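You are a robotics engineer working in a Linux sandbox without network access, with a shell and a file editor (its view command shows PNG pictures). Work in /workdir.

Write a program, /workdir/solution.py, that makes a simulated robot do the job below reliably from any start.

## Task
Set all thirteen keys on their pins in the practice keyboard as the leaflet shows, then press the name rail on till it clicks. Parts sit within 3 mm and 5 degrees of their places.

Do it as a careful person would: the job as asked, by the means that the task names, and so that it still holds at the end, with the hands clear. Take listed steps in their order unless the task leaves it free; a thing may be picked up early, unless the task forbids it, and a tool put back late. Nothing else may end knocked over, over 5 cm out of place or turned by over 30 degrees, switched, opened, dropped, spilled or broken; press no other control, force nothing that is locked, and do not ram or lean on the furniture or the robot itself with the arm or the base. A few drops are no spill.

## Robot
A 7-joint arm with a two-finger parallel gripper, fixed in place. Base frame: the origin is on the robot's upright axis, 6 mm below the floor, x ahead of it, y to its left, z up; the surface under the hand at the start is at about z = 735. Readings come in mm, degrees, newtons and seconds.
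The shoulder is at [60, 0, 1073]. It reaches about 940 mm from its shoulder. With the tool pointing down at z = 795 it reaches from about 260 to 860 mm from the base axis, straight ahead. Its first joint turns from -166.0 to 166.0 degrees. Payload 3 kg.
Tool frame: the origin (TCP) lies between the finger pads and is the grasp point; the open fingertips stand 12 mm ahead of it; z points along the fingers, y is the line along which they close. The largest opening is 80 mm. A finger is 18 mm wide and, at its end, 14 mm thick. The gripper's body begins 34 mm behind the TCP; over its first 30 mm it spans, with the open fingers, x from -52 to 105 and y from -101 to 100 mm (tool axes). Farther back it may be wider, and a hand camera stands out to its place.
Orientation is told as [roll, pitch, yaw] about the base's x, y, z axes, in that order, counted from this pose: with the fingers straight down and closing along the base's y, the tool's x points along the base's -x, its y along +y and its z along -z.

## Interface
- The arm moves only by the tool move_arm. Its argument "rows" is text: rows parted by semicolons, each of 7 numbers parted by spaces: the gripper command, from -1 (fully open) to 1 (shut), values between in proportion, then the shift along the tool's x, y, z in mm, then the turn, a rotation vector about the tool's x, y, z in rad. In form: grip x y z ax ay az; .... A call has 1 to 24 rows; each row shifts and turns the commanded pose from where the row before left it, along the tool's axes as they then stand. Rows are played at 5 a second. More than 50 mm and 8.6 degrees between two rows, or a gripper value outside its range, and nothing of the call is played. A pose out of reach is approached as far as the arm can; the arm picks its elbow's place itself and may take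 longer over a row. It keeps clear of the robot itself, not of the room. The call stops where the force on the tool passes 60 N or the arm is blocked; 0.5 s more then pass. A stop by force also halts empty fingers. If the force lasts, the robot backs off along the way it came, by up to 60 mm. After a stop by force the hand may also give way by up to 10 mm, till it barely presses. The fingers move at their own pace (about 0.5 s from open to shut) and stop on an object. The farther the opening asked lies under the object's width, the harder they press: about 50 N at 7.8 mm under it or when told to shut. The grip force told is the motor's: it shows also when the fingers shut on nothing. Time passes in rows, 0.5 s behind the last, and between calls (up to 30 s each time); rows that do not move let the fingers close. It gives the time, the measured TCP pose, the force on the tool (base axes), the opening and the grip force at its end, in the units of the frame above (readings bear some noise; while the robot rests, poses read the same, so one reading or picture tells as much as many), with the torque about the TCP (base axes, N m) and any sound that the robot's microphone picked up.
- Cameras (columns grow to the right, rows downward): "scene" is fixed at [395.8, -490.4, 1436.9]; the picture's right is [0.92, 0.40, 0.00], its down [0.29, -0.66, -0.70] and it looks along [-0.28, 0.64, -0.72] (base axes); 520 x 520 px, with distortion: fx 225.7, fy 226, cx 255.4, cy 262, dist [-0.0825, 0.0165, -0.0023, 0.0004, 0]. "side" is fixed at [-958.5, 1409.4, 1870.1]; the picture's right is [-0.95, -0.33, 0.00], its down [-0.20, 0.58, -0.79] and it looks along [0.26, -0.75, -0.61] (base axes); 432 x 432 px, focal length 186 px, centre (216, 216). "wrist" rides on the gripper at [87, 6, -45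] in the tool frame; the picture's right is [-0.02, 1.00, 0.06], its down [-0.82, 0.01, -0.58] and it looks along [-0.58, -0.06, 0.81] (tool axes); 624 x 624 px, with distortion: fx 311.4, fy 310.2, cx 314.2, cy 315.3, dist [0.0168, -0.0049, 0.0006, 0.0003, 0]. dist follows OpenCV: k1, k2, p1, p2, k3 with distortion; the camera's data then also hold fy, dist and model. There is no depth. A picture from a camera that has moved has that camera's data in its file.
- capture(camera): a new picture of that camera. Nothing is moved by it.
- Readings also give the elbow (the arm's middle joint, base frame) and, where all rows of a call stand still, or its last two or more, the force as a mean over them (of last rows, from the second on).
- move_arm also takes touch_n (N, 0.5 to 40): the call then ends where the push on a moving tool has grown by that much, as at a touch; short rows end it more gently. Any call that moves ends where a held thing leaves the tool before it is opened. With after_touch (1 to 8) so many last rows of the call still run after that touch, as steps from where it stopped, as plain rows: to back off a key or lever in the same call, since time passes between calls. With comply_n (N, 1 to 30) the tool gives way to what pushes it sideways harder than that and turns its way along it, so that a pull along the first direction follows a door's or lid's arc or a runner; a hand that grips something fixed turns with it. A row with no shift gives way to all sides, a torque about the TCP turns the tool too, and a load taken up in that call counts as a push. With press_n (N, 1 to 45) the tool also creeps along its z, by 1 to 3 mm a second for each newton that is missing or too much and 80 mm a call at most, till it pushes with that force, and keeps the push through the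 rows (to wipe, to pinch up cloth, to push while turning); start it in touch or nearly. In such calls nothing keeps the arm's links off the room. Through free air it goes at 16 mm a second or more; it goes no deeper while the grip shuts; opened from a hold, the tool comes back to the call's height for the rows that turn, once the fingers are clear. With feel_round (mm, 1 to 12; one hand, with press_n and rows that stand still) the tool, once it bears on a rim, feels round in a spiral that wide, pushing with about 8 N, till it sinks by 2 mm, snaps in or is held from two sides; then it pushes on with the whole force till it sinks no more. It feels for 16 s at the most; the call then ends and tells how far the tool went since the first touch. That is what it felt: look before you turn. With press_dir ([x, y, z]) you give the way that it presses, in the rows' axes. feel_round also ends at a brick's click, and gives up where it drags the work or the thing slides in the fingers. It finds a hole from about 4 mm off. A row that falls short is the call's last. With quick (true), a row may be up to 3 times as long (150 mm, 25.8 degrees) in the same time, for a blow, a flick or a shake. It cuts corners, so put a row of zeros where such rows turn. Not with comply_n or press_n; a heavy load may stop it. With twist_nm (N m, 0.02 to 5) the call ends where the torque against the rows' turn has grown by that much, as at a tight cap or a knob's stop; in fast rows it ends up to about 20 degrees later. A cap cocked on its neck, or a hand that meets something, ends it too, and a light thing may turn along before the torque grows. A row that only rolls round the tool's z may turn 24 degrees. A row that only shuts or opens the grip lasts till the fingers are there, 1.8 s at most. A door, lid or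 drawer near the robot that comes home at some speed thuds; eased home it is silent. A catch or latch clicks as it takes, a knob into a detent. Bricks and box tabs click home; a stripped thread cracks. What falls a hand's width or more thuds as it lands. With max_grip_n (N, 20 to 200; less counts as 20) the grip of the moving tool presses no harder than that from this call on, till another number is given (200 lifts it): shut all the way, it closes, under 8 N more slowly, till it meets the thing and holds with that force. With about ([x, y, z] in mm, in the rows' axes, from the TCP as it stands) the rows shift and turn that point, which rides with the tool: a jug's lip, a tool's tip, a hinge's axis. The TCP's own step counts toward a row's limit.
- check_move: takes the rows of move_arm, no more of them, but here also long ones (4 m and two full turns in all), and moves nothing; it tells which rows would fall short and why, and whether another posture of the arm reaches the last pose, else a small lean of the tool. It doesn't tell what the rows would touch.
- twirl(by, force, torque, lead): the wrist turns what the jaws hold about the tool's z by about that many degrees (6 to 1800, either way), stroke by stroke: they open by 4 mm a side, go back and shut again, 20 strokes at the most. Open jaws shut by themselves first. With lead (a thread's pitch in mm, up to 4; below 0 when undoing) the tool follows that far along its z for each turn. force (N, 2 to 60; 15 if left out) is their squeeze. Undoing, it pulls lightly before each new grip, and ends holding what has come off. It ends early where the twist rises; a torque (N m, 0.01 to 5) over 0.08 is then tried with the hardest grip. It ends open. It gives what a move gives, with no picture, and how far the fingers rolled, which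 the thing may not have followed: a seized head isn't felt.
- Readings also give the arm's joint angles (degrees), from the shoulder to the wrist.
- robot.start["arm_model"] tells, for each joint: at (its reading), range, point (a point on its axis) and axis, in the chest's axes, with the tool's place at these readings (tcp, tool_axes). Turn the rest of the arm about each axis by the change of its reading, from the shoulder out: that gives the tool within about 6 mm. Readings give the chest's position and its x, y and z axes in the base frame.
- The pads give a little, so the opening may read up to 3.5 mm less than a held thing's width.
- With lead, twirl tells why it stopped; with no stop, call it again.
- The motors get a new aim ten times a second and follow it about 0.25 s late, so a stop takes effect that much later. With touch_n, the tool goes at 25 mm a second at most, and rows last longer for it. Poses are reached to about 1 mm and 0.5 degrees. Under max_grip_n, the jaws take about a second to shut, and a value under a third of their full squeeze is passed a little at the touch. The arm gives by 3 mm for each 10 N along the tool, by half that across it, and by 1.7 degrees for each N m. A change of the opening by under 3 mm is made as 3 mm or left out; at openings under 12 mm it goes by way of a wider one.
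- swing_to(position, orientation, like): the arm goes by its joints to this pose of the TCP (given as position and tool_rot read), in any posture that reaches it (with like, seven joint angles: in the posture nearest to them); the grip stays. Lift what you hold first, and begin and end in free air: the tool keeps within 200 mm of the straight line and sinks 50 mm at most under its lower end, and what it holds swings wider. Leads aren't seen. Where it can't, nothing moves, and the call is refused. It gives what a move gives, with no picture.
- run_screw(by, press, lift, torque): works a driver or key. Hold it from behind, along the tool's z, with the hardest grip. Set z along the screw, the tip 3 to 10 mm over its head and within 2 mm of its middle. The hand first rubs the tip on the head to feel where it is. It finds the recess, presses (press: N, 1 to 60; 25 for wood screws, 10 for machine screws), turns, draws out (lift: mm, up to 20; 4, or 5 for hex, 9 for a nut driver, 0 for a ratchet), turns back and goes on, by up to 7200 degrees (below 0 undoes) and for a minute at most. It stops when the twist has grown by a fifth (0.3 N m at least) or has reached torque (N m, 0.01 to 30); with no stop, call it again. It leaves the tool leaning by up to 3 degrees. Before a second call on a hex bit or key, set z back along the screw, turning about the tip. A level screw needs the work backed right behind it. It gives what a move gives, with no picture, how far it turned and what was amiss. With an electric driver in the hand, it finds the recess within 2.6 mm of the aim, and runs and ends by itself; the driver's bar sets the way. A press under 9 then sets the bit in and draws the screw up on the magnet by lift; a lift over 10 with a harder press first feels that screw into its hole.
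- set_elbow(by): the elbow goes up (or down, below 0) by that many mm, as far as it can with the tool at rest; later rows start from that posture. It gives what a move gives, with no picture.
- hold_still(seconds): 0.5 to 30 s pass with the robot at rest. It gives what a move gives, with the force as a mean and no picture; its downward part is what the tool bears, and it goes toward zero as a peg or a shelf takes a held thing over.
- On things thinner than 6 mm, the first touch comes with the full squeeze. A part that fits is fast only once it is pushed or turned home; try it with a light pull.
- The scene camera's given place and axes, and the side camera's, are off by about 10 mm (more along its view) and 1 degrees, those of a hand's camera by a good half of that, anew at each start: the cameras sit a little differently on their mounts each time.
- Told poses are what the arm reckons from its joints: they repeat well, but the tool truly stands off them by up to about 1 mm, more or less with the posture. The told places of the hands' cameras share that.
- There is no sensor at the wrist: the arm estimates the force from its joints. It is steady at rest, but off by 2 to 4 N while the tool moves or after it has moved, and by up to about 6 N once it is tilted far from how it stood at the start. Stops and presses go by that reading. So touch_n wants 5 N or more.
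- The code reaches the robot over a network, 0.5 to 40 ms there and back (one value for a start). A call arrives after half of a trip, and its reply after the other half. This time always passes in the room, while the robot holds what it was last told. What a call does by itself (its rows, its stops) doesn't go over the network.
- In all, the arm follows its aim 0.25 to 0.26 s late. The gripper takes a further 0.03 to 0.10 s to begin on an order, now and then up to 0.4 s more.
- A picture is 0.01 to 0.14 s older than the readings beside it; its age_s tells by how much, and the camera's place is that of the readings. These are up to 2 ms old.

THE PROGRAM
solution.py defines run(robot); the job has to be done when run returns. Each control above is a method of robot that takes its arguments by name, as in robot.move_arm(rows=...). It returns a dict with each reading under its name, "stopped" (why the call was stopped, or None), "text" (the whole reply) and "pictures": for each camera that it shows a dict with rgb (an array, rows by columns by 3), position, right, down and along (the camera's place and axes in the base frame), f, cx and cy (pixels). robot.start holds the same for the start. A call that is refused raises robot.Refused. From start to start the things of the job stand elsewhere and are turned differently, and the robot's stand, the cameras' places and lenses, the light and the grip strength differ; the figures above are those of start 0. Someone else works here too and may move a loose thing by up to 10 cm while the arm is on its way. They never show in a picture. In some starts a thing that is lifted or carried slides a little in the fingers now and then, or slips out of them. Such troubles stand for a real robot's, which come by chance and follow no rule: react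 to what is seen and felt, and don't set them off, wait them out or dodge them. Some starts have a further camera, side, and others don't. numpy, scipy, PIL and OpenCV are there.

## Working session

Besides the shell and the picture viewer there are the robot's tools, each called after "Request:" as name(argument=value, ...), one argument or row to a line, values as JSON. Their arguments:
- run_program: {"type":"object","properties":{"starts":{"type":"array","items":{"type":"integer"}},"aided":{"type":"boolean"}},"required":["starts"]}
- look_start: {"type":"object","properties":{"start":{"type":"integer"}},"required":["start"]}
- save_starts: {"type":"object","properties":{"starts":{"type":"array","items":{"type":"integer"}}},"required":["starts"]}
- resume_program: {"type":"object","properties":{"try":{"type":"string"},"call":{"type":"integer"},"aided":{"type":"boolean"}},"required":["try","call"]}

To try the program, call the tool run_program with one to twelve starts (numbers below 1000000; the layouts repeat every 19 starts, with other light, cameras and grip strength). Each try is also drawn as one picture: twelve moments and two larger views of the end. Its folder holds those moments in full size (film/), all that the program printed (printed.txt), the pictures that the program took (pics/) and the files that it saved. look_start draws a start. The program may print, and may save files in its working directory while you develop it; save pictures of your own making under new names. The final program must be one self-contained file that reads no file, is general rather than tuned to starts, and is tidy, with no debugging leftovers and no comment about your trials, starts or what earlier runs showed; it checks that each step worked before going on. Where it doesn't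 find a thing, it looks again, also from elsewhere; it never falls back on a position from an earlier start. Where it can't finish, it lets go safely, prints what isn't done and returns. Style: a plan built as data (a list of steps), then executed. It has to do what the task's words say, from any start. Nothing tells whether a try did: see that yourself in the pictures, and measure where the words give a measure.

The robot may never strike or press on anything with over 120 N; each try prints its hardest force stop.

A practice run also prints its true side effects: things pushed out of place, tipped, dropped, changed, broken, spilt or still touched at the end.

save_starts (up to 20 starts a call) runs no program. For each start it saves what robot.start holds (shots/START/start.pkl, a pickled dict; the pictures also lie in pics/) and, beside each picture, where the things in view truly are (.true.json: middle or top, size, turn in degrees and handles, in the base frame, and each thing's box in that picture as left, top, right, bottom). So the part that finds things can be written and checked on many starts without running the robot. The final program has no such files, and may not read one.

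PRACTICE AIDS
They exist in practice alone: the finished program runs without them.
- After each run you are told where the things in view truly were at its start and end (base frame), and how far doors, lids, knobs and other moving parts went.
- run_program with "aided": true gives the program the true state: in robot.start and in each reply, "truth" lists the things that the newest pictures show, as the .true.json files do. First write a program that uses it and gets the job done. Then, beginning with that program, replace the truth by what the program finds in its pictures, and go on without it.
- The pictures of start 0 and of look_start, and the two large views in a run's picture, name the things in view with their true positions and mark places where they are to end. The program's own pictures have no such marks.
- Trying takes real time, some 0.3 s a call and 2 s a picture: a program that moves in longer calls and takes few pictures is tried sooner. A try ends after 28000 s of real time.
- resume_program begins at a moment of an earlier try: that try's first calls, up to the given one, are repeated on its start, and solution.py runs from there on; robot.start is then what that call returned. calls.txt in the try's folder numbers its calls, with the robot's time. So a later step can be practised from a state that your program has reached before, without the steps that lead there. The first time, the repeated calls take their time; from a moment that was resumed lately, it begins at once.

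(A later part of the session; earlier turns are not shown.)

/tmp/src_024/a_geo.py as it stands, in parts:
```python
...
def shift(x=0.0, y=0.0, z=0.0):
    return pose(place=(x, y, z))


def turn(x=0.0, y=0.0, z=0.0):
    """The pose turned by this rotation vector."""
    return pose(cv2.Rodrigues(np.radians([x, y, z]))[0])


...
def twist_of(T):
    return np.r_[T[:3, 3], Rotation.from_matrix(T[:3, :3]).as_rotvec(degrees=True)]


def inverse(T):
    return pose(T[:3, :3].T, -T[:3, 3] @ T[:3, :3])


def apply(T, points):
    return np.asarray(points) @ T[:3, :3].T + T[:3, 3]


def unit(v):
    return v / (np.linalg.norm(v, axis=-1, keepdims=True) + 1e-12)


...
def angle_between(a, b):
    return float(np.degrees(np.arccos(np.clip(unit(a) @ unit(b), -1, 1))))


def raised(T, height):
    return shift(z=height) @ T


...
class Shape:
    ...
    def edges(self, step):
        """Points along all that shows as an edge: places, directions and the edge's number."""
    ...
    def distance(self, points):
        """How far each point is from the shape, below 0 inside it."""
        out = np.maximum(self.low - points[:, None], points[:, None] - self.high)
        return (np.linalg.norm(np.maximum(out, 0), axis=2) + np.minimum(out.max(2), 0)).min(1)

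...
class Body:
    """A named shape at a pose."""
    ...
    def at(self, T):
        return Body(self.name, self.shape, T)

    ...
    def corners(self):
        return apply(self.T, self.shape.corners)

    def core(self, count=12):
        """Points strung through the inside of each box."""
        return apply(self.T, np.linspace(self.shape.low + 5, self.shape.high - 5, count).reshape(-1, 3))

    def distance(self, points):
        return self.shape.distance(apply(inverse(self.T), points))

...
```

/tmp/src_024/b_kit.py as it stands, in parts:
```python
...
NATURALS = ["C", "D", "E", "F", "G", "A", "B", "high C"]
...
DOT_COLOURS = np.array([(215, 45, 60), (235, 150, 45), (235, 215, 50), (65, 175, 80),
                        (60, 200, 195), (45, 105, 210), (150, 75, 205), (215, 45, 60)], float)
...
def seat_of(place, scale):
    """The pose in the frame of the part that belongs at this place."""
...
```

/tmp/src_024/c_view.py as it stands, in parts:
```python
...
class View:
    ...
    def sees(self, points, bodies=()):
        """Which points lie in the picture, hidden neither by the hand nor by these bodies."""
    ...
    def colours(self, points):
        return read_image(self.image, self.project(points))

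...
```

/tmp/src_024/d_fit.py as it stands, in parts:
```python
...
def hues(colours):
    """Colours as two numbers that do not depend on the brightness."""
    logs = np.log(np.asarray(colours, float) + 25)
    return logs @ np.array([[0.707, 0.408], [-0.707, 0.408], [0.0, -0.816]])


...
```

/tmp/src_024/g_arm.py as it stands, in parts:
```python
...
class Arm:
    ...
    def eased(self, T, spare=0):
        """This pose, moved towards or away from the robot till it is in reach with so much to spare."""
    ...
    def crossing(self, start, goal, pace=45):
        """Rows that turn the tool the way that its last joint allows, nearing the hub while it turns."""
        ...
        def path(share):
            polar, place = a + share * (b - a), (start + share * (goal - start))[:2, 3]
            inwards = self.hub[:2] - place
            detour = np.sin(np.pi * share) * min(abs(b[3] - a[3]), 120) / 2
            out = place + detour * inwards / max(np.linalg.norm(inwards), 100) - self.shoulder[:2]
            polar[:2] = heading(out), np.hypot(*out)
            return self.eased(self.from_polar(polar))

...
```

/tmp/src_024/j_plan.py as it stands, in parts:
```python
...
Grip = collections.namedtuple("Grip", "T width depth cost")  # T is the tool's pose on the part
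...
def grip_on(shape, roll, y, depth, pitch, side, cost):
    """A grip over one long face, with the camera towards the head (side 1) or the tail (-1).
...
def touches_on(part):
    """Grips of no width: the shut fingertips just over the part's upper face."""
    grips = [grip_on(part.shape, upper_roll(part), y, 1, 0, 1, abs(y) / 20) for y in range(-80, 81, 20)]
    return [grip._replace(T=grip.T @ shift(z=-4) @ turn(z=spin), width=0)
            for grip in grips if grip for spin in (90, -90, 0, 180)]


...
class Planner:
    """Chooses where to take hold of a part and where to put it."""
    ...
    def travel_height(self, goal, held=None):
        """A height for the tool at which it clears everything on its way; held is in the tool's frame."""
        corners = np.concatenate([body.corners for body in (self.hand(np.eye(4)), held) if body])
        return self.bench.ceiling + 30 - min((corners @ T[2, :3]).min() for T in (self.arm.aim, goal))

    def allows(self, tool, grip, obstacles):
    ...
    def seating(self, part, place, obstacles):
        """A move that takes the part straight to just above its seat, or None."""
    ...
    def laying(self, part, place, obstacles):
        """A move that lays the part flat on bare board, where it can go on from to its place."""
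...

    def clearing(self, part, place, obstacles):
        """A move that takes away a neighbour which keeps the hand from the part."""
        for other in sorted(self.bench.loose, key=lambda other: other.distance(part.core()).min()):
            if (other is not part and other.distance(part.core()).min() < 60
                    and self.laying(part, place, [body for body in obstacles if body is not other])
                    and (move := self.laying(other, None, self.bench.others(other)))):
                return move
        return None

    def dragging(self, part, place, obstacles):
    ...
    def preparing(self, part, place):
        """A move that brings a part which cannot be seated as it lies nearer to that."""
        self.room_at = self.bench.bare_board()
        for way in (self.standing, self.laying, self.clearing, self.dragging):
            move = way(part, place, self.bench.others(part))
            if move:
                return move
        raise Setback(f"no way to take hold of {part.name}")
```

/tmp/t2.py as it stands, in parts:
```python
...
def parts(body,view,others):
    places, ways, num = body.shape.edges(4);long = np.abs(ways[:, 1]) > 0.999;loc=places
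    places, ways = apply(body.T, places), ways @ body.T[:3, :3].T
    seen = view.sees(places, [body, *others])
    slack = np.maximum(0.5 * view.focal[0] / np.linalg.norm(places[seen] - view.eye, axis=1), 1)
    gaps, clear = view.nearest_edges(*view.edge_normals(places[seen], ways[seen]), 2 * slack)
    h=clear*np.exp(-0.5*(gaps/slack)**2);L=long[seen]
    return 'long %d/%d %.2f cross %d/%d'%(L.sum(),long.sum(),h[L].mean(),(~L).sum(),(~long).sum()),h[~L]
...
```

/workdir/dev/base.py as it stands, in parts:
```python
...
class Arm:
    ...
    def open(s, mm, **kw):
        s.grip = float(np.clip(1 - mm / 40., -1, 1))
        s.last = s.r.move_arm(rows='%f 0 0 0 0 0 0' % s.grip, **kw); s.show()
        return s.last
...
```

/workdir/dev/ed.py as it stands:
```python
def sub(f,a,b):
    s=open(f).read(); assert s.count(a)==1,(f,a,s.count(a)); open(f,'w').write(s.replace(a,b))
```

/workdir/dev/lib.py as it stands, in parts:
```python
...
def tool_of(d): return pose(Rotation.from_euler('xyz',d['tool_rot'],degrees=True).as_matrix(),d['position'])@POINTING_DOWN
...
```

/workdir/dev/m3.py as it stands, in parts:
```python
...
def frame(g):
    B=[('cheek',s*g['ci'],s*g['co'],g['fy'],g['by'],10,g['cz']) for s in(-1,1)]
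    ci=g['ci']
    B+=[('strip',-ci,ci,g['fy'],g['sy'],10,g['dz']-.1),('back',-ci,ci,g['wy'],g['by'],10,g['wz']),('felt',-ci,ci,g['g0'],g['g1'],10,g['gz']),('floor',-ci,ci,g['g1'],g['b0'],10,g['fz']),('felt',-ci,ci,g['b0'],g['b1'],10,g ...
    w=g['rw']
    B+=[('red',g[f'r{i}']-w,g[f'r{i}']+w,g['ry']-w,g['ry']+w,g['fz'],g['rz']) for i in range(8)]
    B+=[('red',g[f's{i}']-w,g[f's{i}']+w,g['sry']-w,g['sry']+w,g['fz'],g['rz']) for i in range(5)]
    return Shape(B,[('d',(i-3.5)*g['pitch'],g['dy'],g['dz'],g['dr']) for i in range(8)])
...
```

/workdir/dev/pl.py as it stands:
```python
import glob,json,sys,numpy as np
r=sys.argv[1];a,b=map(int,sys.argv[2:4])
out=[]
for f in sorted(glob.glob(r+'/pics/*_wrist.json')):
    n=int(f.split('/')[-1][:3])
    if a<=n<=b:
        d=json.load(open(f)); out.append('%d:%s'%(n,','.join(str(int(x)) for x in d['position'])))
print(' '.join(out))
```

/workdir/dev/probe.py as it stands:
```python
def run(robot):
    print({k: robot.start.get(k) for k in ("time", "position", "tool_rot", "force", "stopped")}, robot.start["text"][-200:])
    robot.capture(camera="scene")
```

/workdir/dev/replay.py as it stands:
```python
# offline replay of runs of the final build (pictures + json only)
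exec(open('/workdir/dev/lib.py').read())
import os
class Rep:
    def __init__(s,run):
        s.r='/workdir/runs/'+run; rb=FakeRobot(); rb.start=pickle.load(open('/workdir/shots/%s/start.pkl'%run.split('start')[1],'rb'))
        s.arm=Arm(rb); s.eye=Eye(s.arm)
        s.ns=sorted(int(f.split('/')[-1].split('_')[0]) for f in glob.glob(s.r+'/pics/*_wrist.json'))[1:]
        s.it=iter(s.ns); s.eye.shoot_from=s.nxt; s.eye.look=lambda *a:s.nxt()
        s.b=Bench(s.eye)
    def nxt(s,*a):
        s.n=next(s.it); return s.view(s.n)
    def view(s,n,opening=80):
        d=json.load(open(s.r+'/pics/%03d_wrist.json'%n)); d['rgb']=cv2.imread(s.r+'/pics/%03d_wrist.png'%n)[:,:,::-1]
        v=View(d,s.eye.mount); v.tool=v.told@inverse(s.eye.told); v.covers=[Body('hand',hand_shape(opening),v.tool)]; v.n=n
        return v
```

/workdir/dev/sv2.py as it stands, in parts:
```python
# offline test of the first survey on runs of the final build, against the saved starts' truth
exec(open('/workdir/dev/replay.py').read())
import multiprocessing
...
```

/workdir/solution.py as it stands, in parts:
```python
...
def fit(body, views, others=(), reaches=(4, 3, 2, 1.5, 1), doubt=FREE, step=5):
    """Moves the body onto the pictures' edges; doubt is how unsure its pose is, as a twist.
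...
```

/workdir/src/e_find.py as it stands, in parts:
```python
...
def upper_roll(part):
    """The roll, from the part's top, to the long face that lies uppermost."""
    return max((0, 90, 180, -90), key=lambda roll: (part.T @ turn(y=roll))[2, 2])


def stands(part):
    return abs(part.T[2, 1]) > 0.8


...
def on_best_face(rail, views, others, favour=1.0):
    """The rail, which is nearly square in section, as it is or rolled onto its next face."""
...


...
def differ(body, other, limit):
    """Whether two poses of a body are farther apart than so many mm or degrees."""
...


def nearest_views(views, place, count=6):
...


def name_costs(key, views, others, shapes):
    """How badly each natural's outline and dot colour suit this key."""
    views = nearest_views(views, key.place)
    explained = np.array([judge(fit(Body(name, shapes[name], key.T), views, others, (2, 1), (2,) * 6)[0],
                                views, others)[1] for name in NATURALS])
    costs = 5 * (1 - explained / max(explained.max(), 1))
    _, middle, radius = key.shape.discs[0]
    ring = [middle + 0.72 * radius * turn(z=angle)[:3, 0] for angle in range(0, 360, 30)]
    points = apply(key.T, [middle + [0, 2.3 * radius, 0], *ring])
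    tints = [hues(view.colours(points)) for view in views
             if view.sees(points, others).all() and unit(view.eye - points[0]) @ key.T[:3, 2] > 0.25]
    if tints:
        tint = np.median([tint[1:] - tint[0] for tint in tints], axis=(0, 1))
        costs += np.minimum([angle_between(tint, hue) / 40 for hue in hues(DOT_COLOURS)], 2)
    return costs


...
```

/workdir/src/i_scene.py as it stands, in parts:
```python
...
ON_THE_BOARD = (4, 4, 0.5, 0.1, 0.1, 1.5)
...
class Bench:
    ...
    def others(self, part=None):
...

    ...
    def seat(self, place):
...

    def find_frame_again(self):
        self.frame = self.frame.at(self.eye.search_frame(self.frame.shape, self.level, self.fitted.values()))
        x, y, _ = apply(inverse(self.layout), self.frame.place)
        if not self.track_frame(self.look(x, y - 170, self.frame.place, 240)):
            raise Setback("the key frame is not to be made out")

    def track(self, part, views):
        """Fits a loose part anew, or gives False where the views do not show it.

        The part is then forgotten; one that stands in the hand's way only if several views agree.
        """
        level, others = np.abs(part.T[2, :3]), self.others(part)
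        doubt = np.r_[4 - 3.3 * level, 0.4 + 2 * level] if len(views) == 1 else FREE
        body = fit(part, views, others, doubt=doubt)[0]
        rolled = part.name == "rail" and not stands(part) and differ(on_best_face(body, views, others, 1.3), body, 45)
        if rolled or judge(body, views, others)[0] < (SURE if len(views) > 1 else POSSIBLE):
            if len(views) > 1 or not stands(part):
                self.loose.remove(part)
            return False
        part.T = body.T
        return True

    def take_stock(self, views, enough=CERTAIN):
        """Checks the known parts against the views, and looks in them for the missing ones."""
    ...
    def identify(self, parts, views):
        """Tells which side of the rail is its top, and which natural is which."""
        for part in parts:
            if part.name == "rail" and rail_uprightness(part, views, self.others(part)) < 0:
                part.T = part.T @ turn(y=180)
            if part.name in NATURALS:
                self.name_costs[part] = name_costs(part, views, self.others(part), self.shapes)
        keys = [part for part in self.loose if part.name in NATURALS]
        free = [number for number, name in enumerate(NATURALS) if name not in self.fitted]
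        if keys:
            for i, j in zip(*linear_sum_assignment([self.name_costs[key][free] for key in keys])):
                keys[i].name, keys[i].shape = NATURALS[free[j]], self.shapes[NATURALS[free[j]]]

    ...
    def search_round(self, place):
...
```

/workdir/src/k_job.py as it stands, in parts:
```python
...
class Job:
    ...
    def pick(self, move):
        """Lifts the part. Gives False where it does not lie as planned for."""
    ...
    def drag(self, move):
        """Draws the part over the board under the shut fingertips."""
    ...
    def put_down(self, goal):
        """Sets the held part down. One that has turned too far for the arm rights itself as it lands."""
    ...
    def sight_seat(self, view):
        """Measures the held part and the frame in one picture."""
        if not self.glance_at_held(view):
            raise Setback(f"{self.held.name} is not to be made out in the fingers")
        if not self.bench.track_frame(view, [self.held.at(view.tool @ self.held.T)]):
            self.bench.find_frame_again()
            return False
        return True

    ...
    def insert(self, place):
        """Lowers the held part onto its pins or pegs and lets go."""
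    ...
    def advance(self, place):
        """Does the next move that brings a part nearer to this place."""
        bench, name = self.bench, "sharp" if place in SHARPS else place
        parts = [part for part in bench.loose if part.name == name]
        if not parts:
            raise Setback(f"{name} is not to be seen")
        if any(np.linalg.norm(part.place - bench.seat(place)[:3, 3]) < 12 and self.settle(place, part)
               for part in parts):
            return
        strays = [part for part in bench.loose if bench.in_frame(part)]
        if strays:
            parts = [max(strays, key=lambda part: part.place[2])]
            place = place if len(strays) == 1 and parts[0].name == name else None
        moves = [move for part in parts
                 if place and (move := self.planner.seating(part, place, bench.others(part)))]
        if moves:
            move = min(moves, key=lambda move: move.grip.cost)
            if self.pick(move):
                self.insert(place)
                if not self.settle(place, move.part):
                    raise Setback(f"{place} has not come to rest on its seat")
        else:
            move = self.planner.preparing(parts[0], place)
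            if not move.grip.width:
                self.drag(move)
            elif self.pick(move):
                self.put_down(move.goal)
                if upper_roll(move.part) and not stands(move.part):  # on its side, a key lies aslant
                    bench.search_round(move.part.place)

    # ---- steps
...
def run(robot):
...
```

```bash
cd /workdir && cat > dev/c204.py <<'E'
exec(open('/workdir/dev/replay.py').read())
r=Rep('027_start204'); b=r.b; arm=r.arm; pl=Planner(arm,b)
arm.aim=tool_of({'position':[768.2,166.5,801.7],'tool_rot':[0.4,14.6,-13.2]})
E=Body('E',b.shapes['E'],shift(671,191,783)@turn(z=77))
held=E.at(inverse(arm.aim)@E.T)
goal=b.seat('E')@shift(z=75)@inverse(held.T)
h=pl.travel_height(goal,held); print('ceiling',b.ceiling,'h',h)
start,end=(arm.eased(raised(T,max(h-T[2,3],0))) for T in (arm.aim,goal))
for T in arm.crossing(start,end,35):
    k=held.at(T@held.T); P=apply(k.T,k.shape.edges(4)[0])
    print(T[:3,3].round(),'lowest %.0f'%k.corners[:,2].min(),'gap to frame %.1f'%b.frame.distance(P).min())
E
python3 dev/c204.py
```

```text
ceiling 809.2754953451066 h 868.5314123238459
[756. 157. 869.] lowest 835 gap to frame 44.3
[743. 147. 869.] lowest 829 gap to frame 35.3
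[732. 138. 869.] lowest 823 gap to frame 31.0
[720. 128. 870.] lowest 817 gap to frame 30.2
[709. 119. 870.] lowest 811 gap to frame 31.5
[699. 110. 870.] lowest 805 gap to frame 33.6
[690. 101. 870.] lowest 799 gap to frame 28.3
[681.  92. 871.] lowest 794 gap to frame 8.7
[674.  85. 871.] lowest 790 gap to frame -4.5
[667.  77. 871.] lowest 787 gap to frame -2.6
[661.  70. 871.] lowest 785 gap to frame -0.5
[656.  65. 872.] lowest 785 gap to frame 1.8
[652.  62. 872.] lowest 785 gap to frame 4.0
[649.  61. 872.] lowest 786 gap to frame 5.8
[647.  61. 873.] lowest 788 gap to frame 7.2
[643.  62. 873.] lowest 792 gap to frame 8.8
[640.  63. 873.] lowest 797 gap to frame -1.5
[636.  64. 873.] lowest 802 gap to frame 2.8
[631.  65. 874.] lowest 808 gap to frame 14.0
[625.  67. 874.] lowest 815 gap to frame 19.9
[618.  68. 874.] lowest 821 gap to frame 26.7
[610.  69. 874.] lowest 828 gap to frame 33.4
[601.  70. 875.] lowest 835 gap to frame 39.8
[591.  70. 875.] lowest 841 gap to frame 45.8
[579.  70. 875.] lowest 846 gap to frame 51.1
```

```bash
cd /workdir && cp -r src /tmp/src_025 && cat dev/sv2.py && python3 - <<'E'
import sys; sys.path.insert(0,'dev')
from ed import sub
sub('src/j_plan.py','''        return self.bench.ceiling + 30 - min((corners @ T[2, :3]).min() for T in (self.arm.aim, goal))
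''','''        way = [self.arm.aim, *self.arm.crossing(self.arm.aim, goal)]
        return self.bench.ceiling + 30 - min((corners @ T[2, :3]).min() for T in way)
''')
E
python3 dev/c204.py | awk 'NR==1||NR%3==0'
```

```text
# offline test of the first survey on runs of the final build, against the saved starts' truth
exec(open('/workdir/dev/replay.py').read())
cv2.setNumThreads(1)
def one(run):
    R=Rep(run);b=R.b;views=[R.nxt() for _ in range(10)];b.take_stock(views)
    th=[e for f in glob.glob('shots/%s/pics/*.true.json'%run.split('start')[1]) for e in json.load(open(f))['things'] if e['name'].split()[0] in NAMES]
    bad=[]
    for p in b.loose:
        e=min(th,key=lambda e:np.linalg.norm(e['centre']-p.place))
        tilt=angle_between(p.T[:3,2],UP);d=np.linalg.norm(e['centre']-p.place)
        yaw=wrap(heading(p.T[:,0])-e['yaw']) if e['tilt']<20 and p.name!='rail' else 0
        if NAMES[e['name'].split()[0]]!=p.name or abs(tilt-e['tilt'])>8 or d>4 or abs(yaw)>3: bad.append((p.name,NAMES[e['name'].split()[0]],round(tilt),e['tilt'],round(d),round(yaw)))
    return '%s %s %s'%(run.split('start')[1],b.missing() or '',bad or '')
if __name__=='__main__':
    with multiprocessing.Pool(2) as P:
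        for r in P.imap(one,[r.split('/')[-1] for r in sys.argv[1:]]): print(r.strip(),end='; ',flush=True)
ceiling 809.2754953451066 h 926.5643525070592
[743. 147. 927.] lowest 887 gap to frame 88.8
[709. 119. 927.] lowest 867 gap to frame 87.5
[681.  92. 927.] lowest 850 gap to frame 56.3
[661.  70. 927.] lowest 840 gap to frame 51.8
[649.  61. 927.] lowest 840 gap to frame 57.9
[640.  63. 927.] lowest 850 gap to frame 49.9
[625.  67. 927.] lowest 867 gap to frame 72.6
[601.  70. 927.] lowest 887 gap to frame 91.8
```

```bash
cd /workdir && python3 - <<'E'
import sys; sys.path.insert(0,'dev')
from ed import sub
sub('src/e_find.py','''def name_costs(key, views, others, shapes):''','''def dot_tints(key, views, others):
    """The hue of the dot's place against the face round it, in each view that shows it."""
    _, middle, radius = key.shape.discs[0]
    ring = [middle + 0.72 * radius * turn(z=angle)[:3, 0] for angle in range(0, 360, 30)]
    points = apply(key.T, [middle + [0, 2.3 * radius, 0], *ring])
    tints = [hues(view.colours(points)) for view in views
             if view.sees(points, others).all() and unit(view.eye - points[0]) @ key.T[:3, 2] > 0.25]
    return [np.median(tint[1:] - tint[0], axis=0) for tint in tints]


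def name_costs(key, views, others, shapes):''')
sub('src/e_find.py','''    _, middle, radius = key.shape.discs[0]
    ring = [middle + 0.72 * radius * turn(z=angle)[:3, 0] for angle in range(0, 360, 30)]
    points = apply(key.T, [middle + [0, 2.3 * radius, 0], *ring])
    tints = [hues(view.colours(points)) for view in views
             if view.sees(points, others).all() and unit(view.eye - points[0]) @ key.T[:3, 2] > 0.25]
    if tints:
        tint = np.median([tint[1:] - tint[0] for tint in tints], axis=(0, 1))
        costs += np.minimum([angle_between(tint, hue) / 40 for hue in hues(DOT_COLOURS)], 2)
''','''    if tints := dot_tints(key, views, others):
        costs += np.minimum([angle_between(np.median(tints, axis=0), hue) / 40 for hue in hues(DOT_COLOURS)], 2)
''')
E
cat > dev/dots.py <<'E'
exec(open('/workdir/dev/replay.py').read())
import multiprocessing
cv2.setNumThreads(1)
def one(run):
    R=Rep(run);b=R.b;views=[R.nxt() for _ in range(10)];b.take_stock(views)
    out=[]
    for p in sorted(b.loose,key=lambda p:p.name):
        if p.name in NATURALS:
            nv=nearest_views(views,p.place)
            t=[np.linalg.norm(x) for x in dot_tints(p,nv,b.others(p))]
            u=[np.linalg.norm(x) for x in dot_tints(p.at(p.T@turn(y=180)),nv,b.others(p))]
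            out.append('%s%s %.2f-%.2f%s'%(p.name,'' if upper_roll(p)==0 else '(%d)'%upper_roll(p),min(t,default=-1),max(t,default=-1),(' under %s top %s'%(np.round(u,2),np.round(t,2))) if upper_roll(p) else ''))
    return run.split('start')[1]+': '+' | '.join(out)
if __name__=='__main__':
    with multiprocessing.Pool(2) as P:
        for r in P.imap(one,[r.split('/')[-1] for r in sys.argv[1:]]): print(r,flush=True)
E
time python3 dev/dots.py runs/023_start1* runs/024_start11? runs/027_start902314 runs/027_start207
```

```text
100: A 0.45-0.54 | B 0.37-0.39 | C 0.54-0.59 | D 0.53-0.65 | E 0.38-0.55 | F 0.30-0.42 | G 0.38-0.54 | high C 0.49-0.61
101: A 0.54-0.61 | B 0.36-0.41 | C 0.60-0.70 | D 0.62-0.69 | E 0.63-0.73 | F 0.35-0.46 | G 0.56-0.65 | high C 0.59-0.69
102: A 0.41-0.47 | B 0.24-0.37 | C 0.46-0.56 | D 0.39-0.55 | E 0.07-0.30 | F 0.24-0.37 | G 0.27-0.44 | high C 0.40-0.63
103: A 0.26-0.52 | B 0.19-0.29 | C 0.27-0.49 | D 0.17-0.46 | E 0.48-0.57 | F 0.27-0.47 | G 0.13-0.51 | high C 0.31-0.44
104: A 0.53-0.55 | B 0.36-0.36 | C 0.49-0.55 | D 0.52-0.58 | E 0.36-0.52 | F 0.23-0.42 | G 0.42-0.52 | high C 0.46-0.56
105: A 0.66-0.68 | B 0.34-0.50 | C 0.74-0.78 | D 0.66-0.93 | E 0.73-1.03 | F 0.31-0.54 | G 0.61-0.74 | high C 0.48-0.79
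106: A 0.46-0.64 | B 0.39-0.49 | C 0.50-0.72 | D 0.37-0.82 | E 0.59-0.76 | F 0.26-0.55 | G 0.37-0.56 | high C 0.40-0.77
107: A 0.52-0.58 | B 0.27-0.35 | C 0.54-0.66 | D 0.49-0.93 | E 0.53-0.92 | F 0.21-0.40 | G 0.33-0.52 | high C 0.37-0.75
108: A 0.53-0.61 | B 0.27-0.39 | C 0.50-0.62 | D 0.48-0.56 | E 0.46-0.64 | F 0.36-0.43 | G 0.35-0.56 | high C 0.36-0.55
109: A 0.49-0.55 | B 0.32-0.41 | C 0.59-0.62 | D 0.42-0.55 | E 0.55-0.72 | F 0.42-0.45 | G 0.33-0.52 | high C 0.49-0.62
110: A 0.56-0.60 | B 0.34-0.41 | C 0.36-0.61 | D 0.49-0.58 | E 0.57-0.67 | F 0.36-0.48 | G 0.49-0.56 | high C 0.38-0.59
111: A 0.61-0.74 | B 0.40-0.47 | C 0.60-0.75 | D 0.61-0.80 | E 0.61-0.88 | F 0.35-0.62 | G 0.55-0.74 | high C 0.50-0.72
112: A 0.50-0.73 | B 0.35-0.46 | C 0.64-0.75 | D 0.28-0.79 | E 0.66-0.81 | F 0.40-0.48 | G 0.38-0.62 | high C 0.57-0.83
113: A 0.34-0.66 | B 0.29-0.42 | C 0.57-0.61 | D 0.40-0.51 | E 0.33-0.68 | F 0.32-0.40 | G 0.43-0.67 | high C 0.38-0.67
114: A 0.50-0.58 | B 0.37-0.46 | C 0.56-0.62 | D 0.47-0.60 | E 0.48-0.63 | F 0.38-0.50 | G 0.40-0.56 | high C 0.46-0.65
115: A 0.50-0.55 | B 0.24-0.34 | C 0.51-0.55 | D 0.43-0.62 | E 0.49-0.67 | F 0.23-0.39 | G 0.39-0.45 | high C 0.31-0.61
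116: A 0.35-0.76 | B 0.23-0.48 | C 0.67-0.84 | D 0.93-1.09 | E 0.50-1.18 | F 0.50-0.61 | G 0.43-0.71 | high C 0.55-0.85
117: A 0.48-0.57 | B 0.25-0.38 | C 0.49-0.63 | D 0.45-0.53 | E 0.46-0.51 | F 0.20-0.40 | G 0.50-0.57 | high C 0.48-0.61
118: A 0.59-0.64 | B 0.38-0.46 | C 0.69-0.81 | D 0.71-0.82 | E 0.62-0.77 | F 0.47-0.55 | G(90) 0.01-0.03 under [] top [0.03 0.01 0.02] | high C 0.66-0.80
902314: A 0.73-0.87 | B 0.22-0.60 | C 0.76-1.04 | D 0.75-1.15 | E 0.86-1.19 | F 0.52-0.70 | G(90) 0.01-0.03 under [] top [0.02 0.03 0.01] | high C 0.54-0.99
207: A 0.37-0.76 | B 0.24-0.48 | C 0.64-0.76 | D 0.83-0.95 | E 0.83-1.17 | F 0.28-0.56 | G 0.46-0.63 | high C 0.36-0.73
real	7m40.300s
user	14m8.730s
sys	0m8.664s
```

```bash
cd /workdir && python3 - <<'E'
import sys; sys.path.insert(0,'dev')
from ed import sub
sub('src/e_find.py','''def name_costs(key, views, others, shapes):''','''def top_mistaken(key, views, others):
    """Whether several views agree that a natural has its dot on what was taken for its underside."""
    votes = [side * np.sign(np.linalg.norm(tint) - 0.07)
             for side, T in ((1, key.T), (-1, key.T @ turn(y=180))) for tint in dot_tints(key.at(T), views, others)]
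    return sum(votes) < -1


def name_costs(key, views, others, shapes):''')
sub('src/i_scene.py','''        rolled = part.name == "rail" and not stands(part) and differ(on_best_face(body, views, others, 1.3), body, 45)
''','''        if part.name == "rail":
            rolled = not stands(part) and differ(on_best_face(body, views, others, 1.3), body, 45)
        else:
            rolled = part.name in NATURALS and top_mistaken(body, views, others)
''')
sub('src/i_scene.py','''        """Tells which side of the rail is its top, and which natural is which."""''','''        """Tells which side of each part is its top, and which natural is which."""''')
sub('src/i_scene.py','''            if part.name in NATURALS:
                self.name_costs''','''            if part.name in NATURALS:
                if top_mistaken(part, views, self.others(part)):
                    part.T = part.T @ turn(y=180)
                self.name_costs''')
sub('src/k_job.py','''            move = self.planner.preparing(parts[0], place)
            if not move.grip.width:
                self.drag(move)
            elif self.pick(move):
                self.put_down(move.goal)
                if upper_roll(move.part) and not stands(move.part):  # on its side, a key lies aslant
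                    bench.search_round(move.part.place)
''','''            self.trouble_at = parts[0].place
            move = self.planner.preparing(parts[0], place)
            top_up = move.part.T[2, 2] > 0.8
            if not move.grip.width:
                self.drag(move)
            elif self.pick(move):
                self.put_down(move.goal)
                if not top_up and not stands(move.part):
                    bench.search_round(move.part.place)
''')
sub('src/j_plan.py','''    grips = [grip_on(part.shape, upper_roll(part), y, 1, 0, 1, abs(y) / 20) for y in range(-80, 81, 20)]
    return [grip._replace(T=grip.T @ shift(z=-4) @ turn(z=spin), width=0)
            for grip in grips if grip for spin in (90, -90, 0, 180)]
''','''    grips = [grip_on(part.shape, upper_roll(part), y, 1, 0, 1, abs(y) / 20) for y in range(-100, 101, 20)]
    return [Grip(grip.T @ shift(0, aside, -4) @ turn(z=spin), 0, grip.depth, grip.cost + abs(aside))
            for grip in grips if grip for aside in (0, 7, -7) for spin in (90, -90, 0, 180)]
''')
sub('src/j_plan.py','''    def clearing(self, part, place, obstacles):
        """A move that takes away a neighbour which keeps the hand from the part."""
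        for other in sorted(self.bench.loose, key=lambda other: other.distance(part.core()).min()):
            if (other is not part and other.distance(part.core()).min() < 60
                    and self.laying(part, place, [body for body in obstacles if body is not other])
                    and (move := self.laying(other, None, self.bench.others(other)))):
                return move
        return None
''','''    def neighbours(self, part):
        gaps = {other: other.distance(part.core()).min() for other in self.bench.loose if other is not part}
        return [other for other in sorted(gaps, key=gaps.get) if gaps[other] < 60]

    def clearing(self, part, place, obstacles):
        """A move that takes away the one neighbour which keeps the hand from the part."""
        for other in self.neighbours(part):
            if (self.laying(part, place, [body for body in obstacles if body is not other])
                    and (move := self.laying(other, None, self.bench.others(other)))):
                return move
        return None
''')
sub('src/j_plan.py','''        for way in (self.standing, self.laying, self.clearing, self.dragging):
            move = way(part, place, self.bench.others(part))
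            if move:
                return move
''','''        options = [(way, part, place) for way in (self.standing, self.laying, self.clearing, self.dragging)]
        options += [(way, other, None) for way in (self.laying, self.dragging) for other in self.neighbours(part)]
        for way, body, bound_for in options:
            if move := way(body, bound_for, self.bench.others(body)):
                return move
''')
E
python3 dev/pl.py runs/027_start204 40 110
```

```text
42:507,-30,994 46:418,51,934 49:457,176,1053 55:516,369,1052 59:671,504,1053 62:731,354,1054 68:672,222,1053 74:616,-171,1053 78:637,-314,1053 81:538,-442,1053 85:419,-280,1052 91:420,-80,1052 95:498,-202,911 98:498,-202,839 105:558,116,922 108:557,116,875
```

```bash
cd /workdir && ls runs/027_start204/pics | tail -2; python3 dev/pl.py runs/027_start204 800 2000 | tr ' ' '\n' | tail -12
```

```text
946_wrist.json
946_wrist.png
900:515,369,1052
903:671,504,1053
906:731,354,1053
911:672,222,1053
916:616,-171,1053
919:638,-313,1053
922:539,-443,1053
925:419,-281,1052
930:419,-80,1053
936:578,310,1083
941:536,34,1083
946:495,-241,1082
```

```bash
cd /workdir && cat > dev/w204.py <<'E'
exec(open('/workdir/dev/replay.py').read())
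r=Rep('027_start204'); b=r.b; arm=r.arm; pl=Planner(arm,b)
it=itertools.cycle([r.view(n) for n in (936,941,946)]); b.look=lambda *a:next(it)
b.frame=b.frame.at(shift(685,-40,b.level)@turn(z=-76)); s=b.scale
def P(n,x,y,yaw): 
    sh=b.shapes[n]; return Body(n,sh,shift(x,y,b.level-sh.least[2])@turn(z=yaw))
b.fitted={n:Body(n,b.shapes[n],seat_of(n,s)) for n in 'CDE'}
def F(n,x,y,yaw=0):
    sh=b.shapes[n]; return Body(n,sh,b.frame.T@shift(x*s,y*s,-sh.least[2])@turn(z=yaw))
cases={'204':[P('F',655,-172,-76),P('sharp',650,-193,-77),P('A',618,-269,-98),P('B',471,-206,8),P('sharp',613,-311,-98)],
 'sharp on wall':[F('sharp',121.2,-20)],
 'key on wall':[F('F',126.5,-10)],
 'key on wall, head back':[F('B',126.5,-10,180)],
 'three in a row':[F('G',200,-30),F('A',223,-30),F('D',177,-30)],
 'wall and two':[F('F',126.5,-10),F('A',149.5,-10),F('D',172.5,-10)]}
for k,parts in cases.items():
    b.loose=parts; place=parts[0].name.replace('sharp','C sharp')
    for n in range(5):
        t=time.time()
        if pl.seating(parts[0],place,b.others(parts[0])): print(k,'-> seat'); break
        try: m=pl.preparing(parts[0],place)
        except Setback as e: print(k,e,'%.0fs'%(time.time()-t)); break
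        print(k,m.part.name,'drag' if not m.grip.width else 'lay',m.grip.T[:3,3].round(),twist_of(inverse(m.part.T)@m.goal).round(),'%.0fs'%(time.time()-t))
        m.part.T=m.goal
E
python3 dev/w204.py
```

```text
204 F drag [  2. -20.  26.] [  0. -60.   0.   0.   0.   0.] 15s
204 -> seat
sharp on wall sharp drag [  7. -20.  31.] [   0. -100.    0.    0.    0.    0.] 4s
sharp on wall -> seat
key on wall F drag [  7. -80.  26.] [   0. -100.    0.    0.    0.    0.] 6s
key on wall -> seat
key on wall, head back B drag [-2. 60. 26.] [  0. 100.   0.   0.   0.   0.] 7s
key on wall, head back -> seat
three in a row G drag [-2. -0. 26.] [   0. -100.    0.    0.    0.    0.] 11s
three in a row -> seat
wall and two F drag [  7. -80.  26.] [   0. -100.    0.    0.    0.    0.] 15s
wall and two -> seat
```

```bash
cd /workdir && time python3 dev/sv2.py runs/027_start118 runs/027_start902314 runs/023_start102 runs/023_start103 runs/024_start117 runs/027_start204
```

```text
118; 902314; 102; 103; 117; 204; 
real	1m59.214s
user	3m48.886s
sys	0m2.524s
```

```bash
cd /workdir && python3 - <<'E'
import sys; sys.path.insert(0,'dev')
from ed import sub
sub('src/i_scene.py','''    def find_frame_again(self):
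''','''    def find_frame_again(self, height=240):
        """Searches for the frame, and then fits it in a picture from this height."""
''')
sub('src/i_scene.py','self.frame.place, 240)):','self.frame.place, height)):')
sub('src/k_job.py','''            self.bench.find_frame_again()
            return False''','''            self.bench.find_frame_again(height=340)  # the held part dips as the hand leans to look
            return False''')
E
dev/build.sh && awk 'length>120' solution.py; python3 -m pyflakes solution.py 2>&1 | head; cp solution.py dev/final_030.py
cat > dev/far.py <<'E'
exec(open('/workdir/dev/replay.py').read())
for run in sys.argv[1:]:
    r=Rep(run); b=r.b; F=b.frame
    for n in r.ns[:1]:
        v=r.view(n); w,share=fit(F.at(F.T@shift(2,-2)),[v],(),(3,2,1.5,1,.7,.7),ON_THE_BOARD)
        print(run,n,(v.eye-F.place).round(),'share %.2f'%share,twist_of(inverse(F.T)@w.T).round(1))
E
python3 dev/far.py 023_start102 023_start103 023_start105 023_start110 024_start116 027_start204
```

```text
python3.13: No module named pyflakes
023_start102 3 [  58. -341.  399.] share 0.72 [ 0.4 -0.2  0.3  0.   0.1 -0. ]
023_start103 3 [-238. -183.  419.] share 0.66 [ 0.2 -0.5  0.1 -0.2  0.  -0. ]
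023_start105 3 [-180.  -60.  400.] share 0.77 [-0.1  0.2 -0.3 -0.1 -0.  -0. ]
023_start110 3 [ -79. -434.  376.] share 0.78 [-1.   0.4  0.  -0.  -0.  -0.1]
024_start116 3 [ -49. -366.  398.] share 0.78 [-1.4  0.1 -0.1  0.   0.1  0.1]
027_start204 5 [-289. -222.  390.] share 0.71 [ 0.7  0.  -0.7 -0.  -0.   0. ]
```

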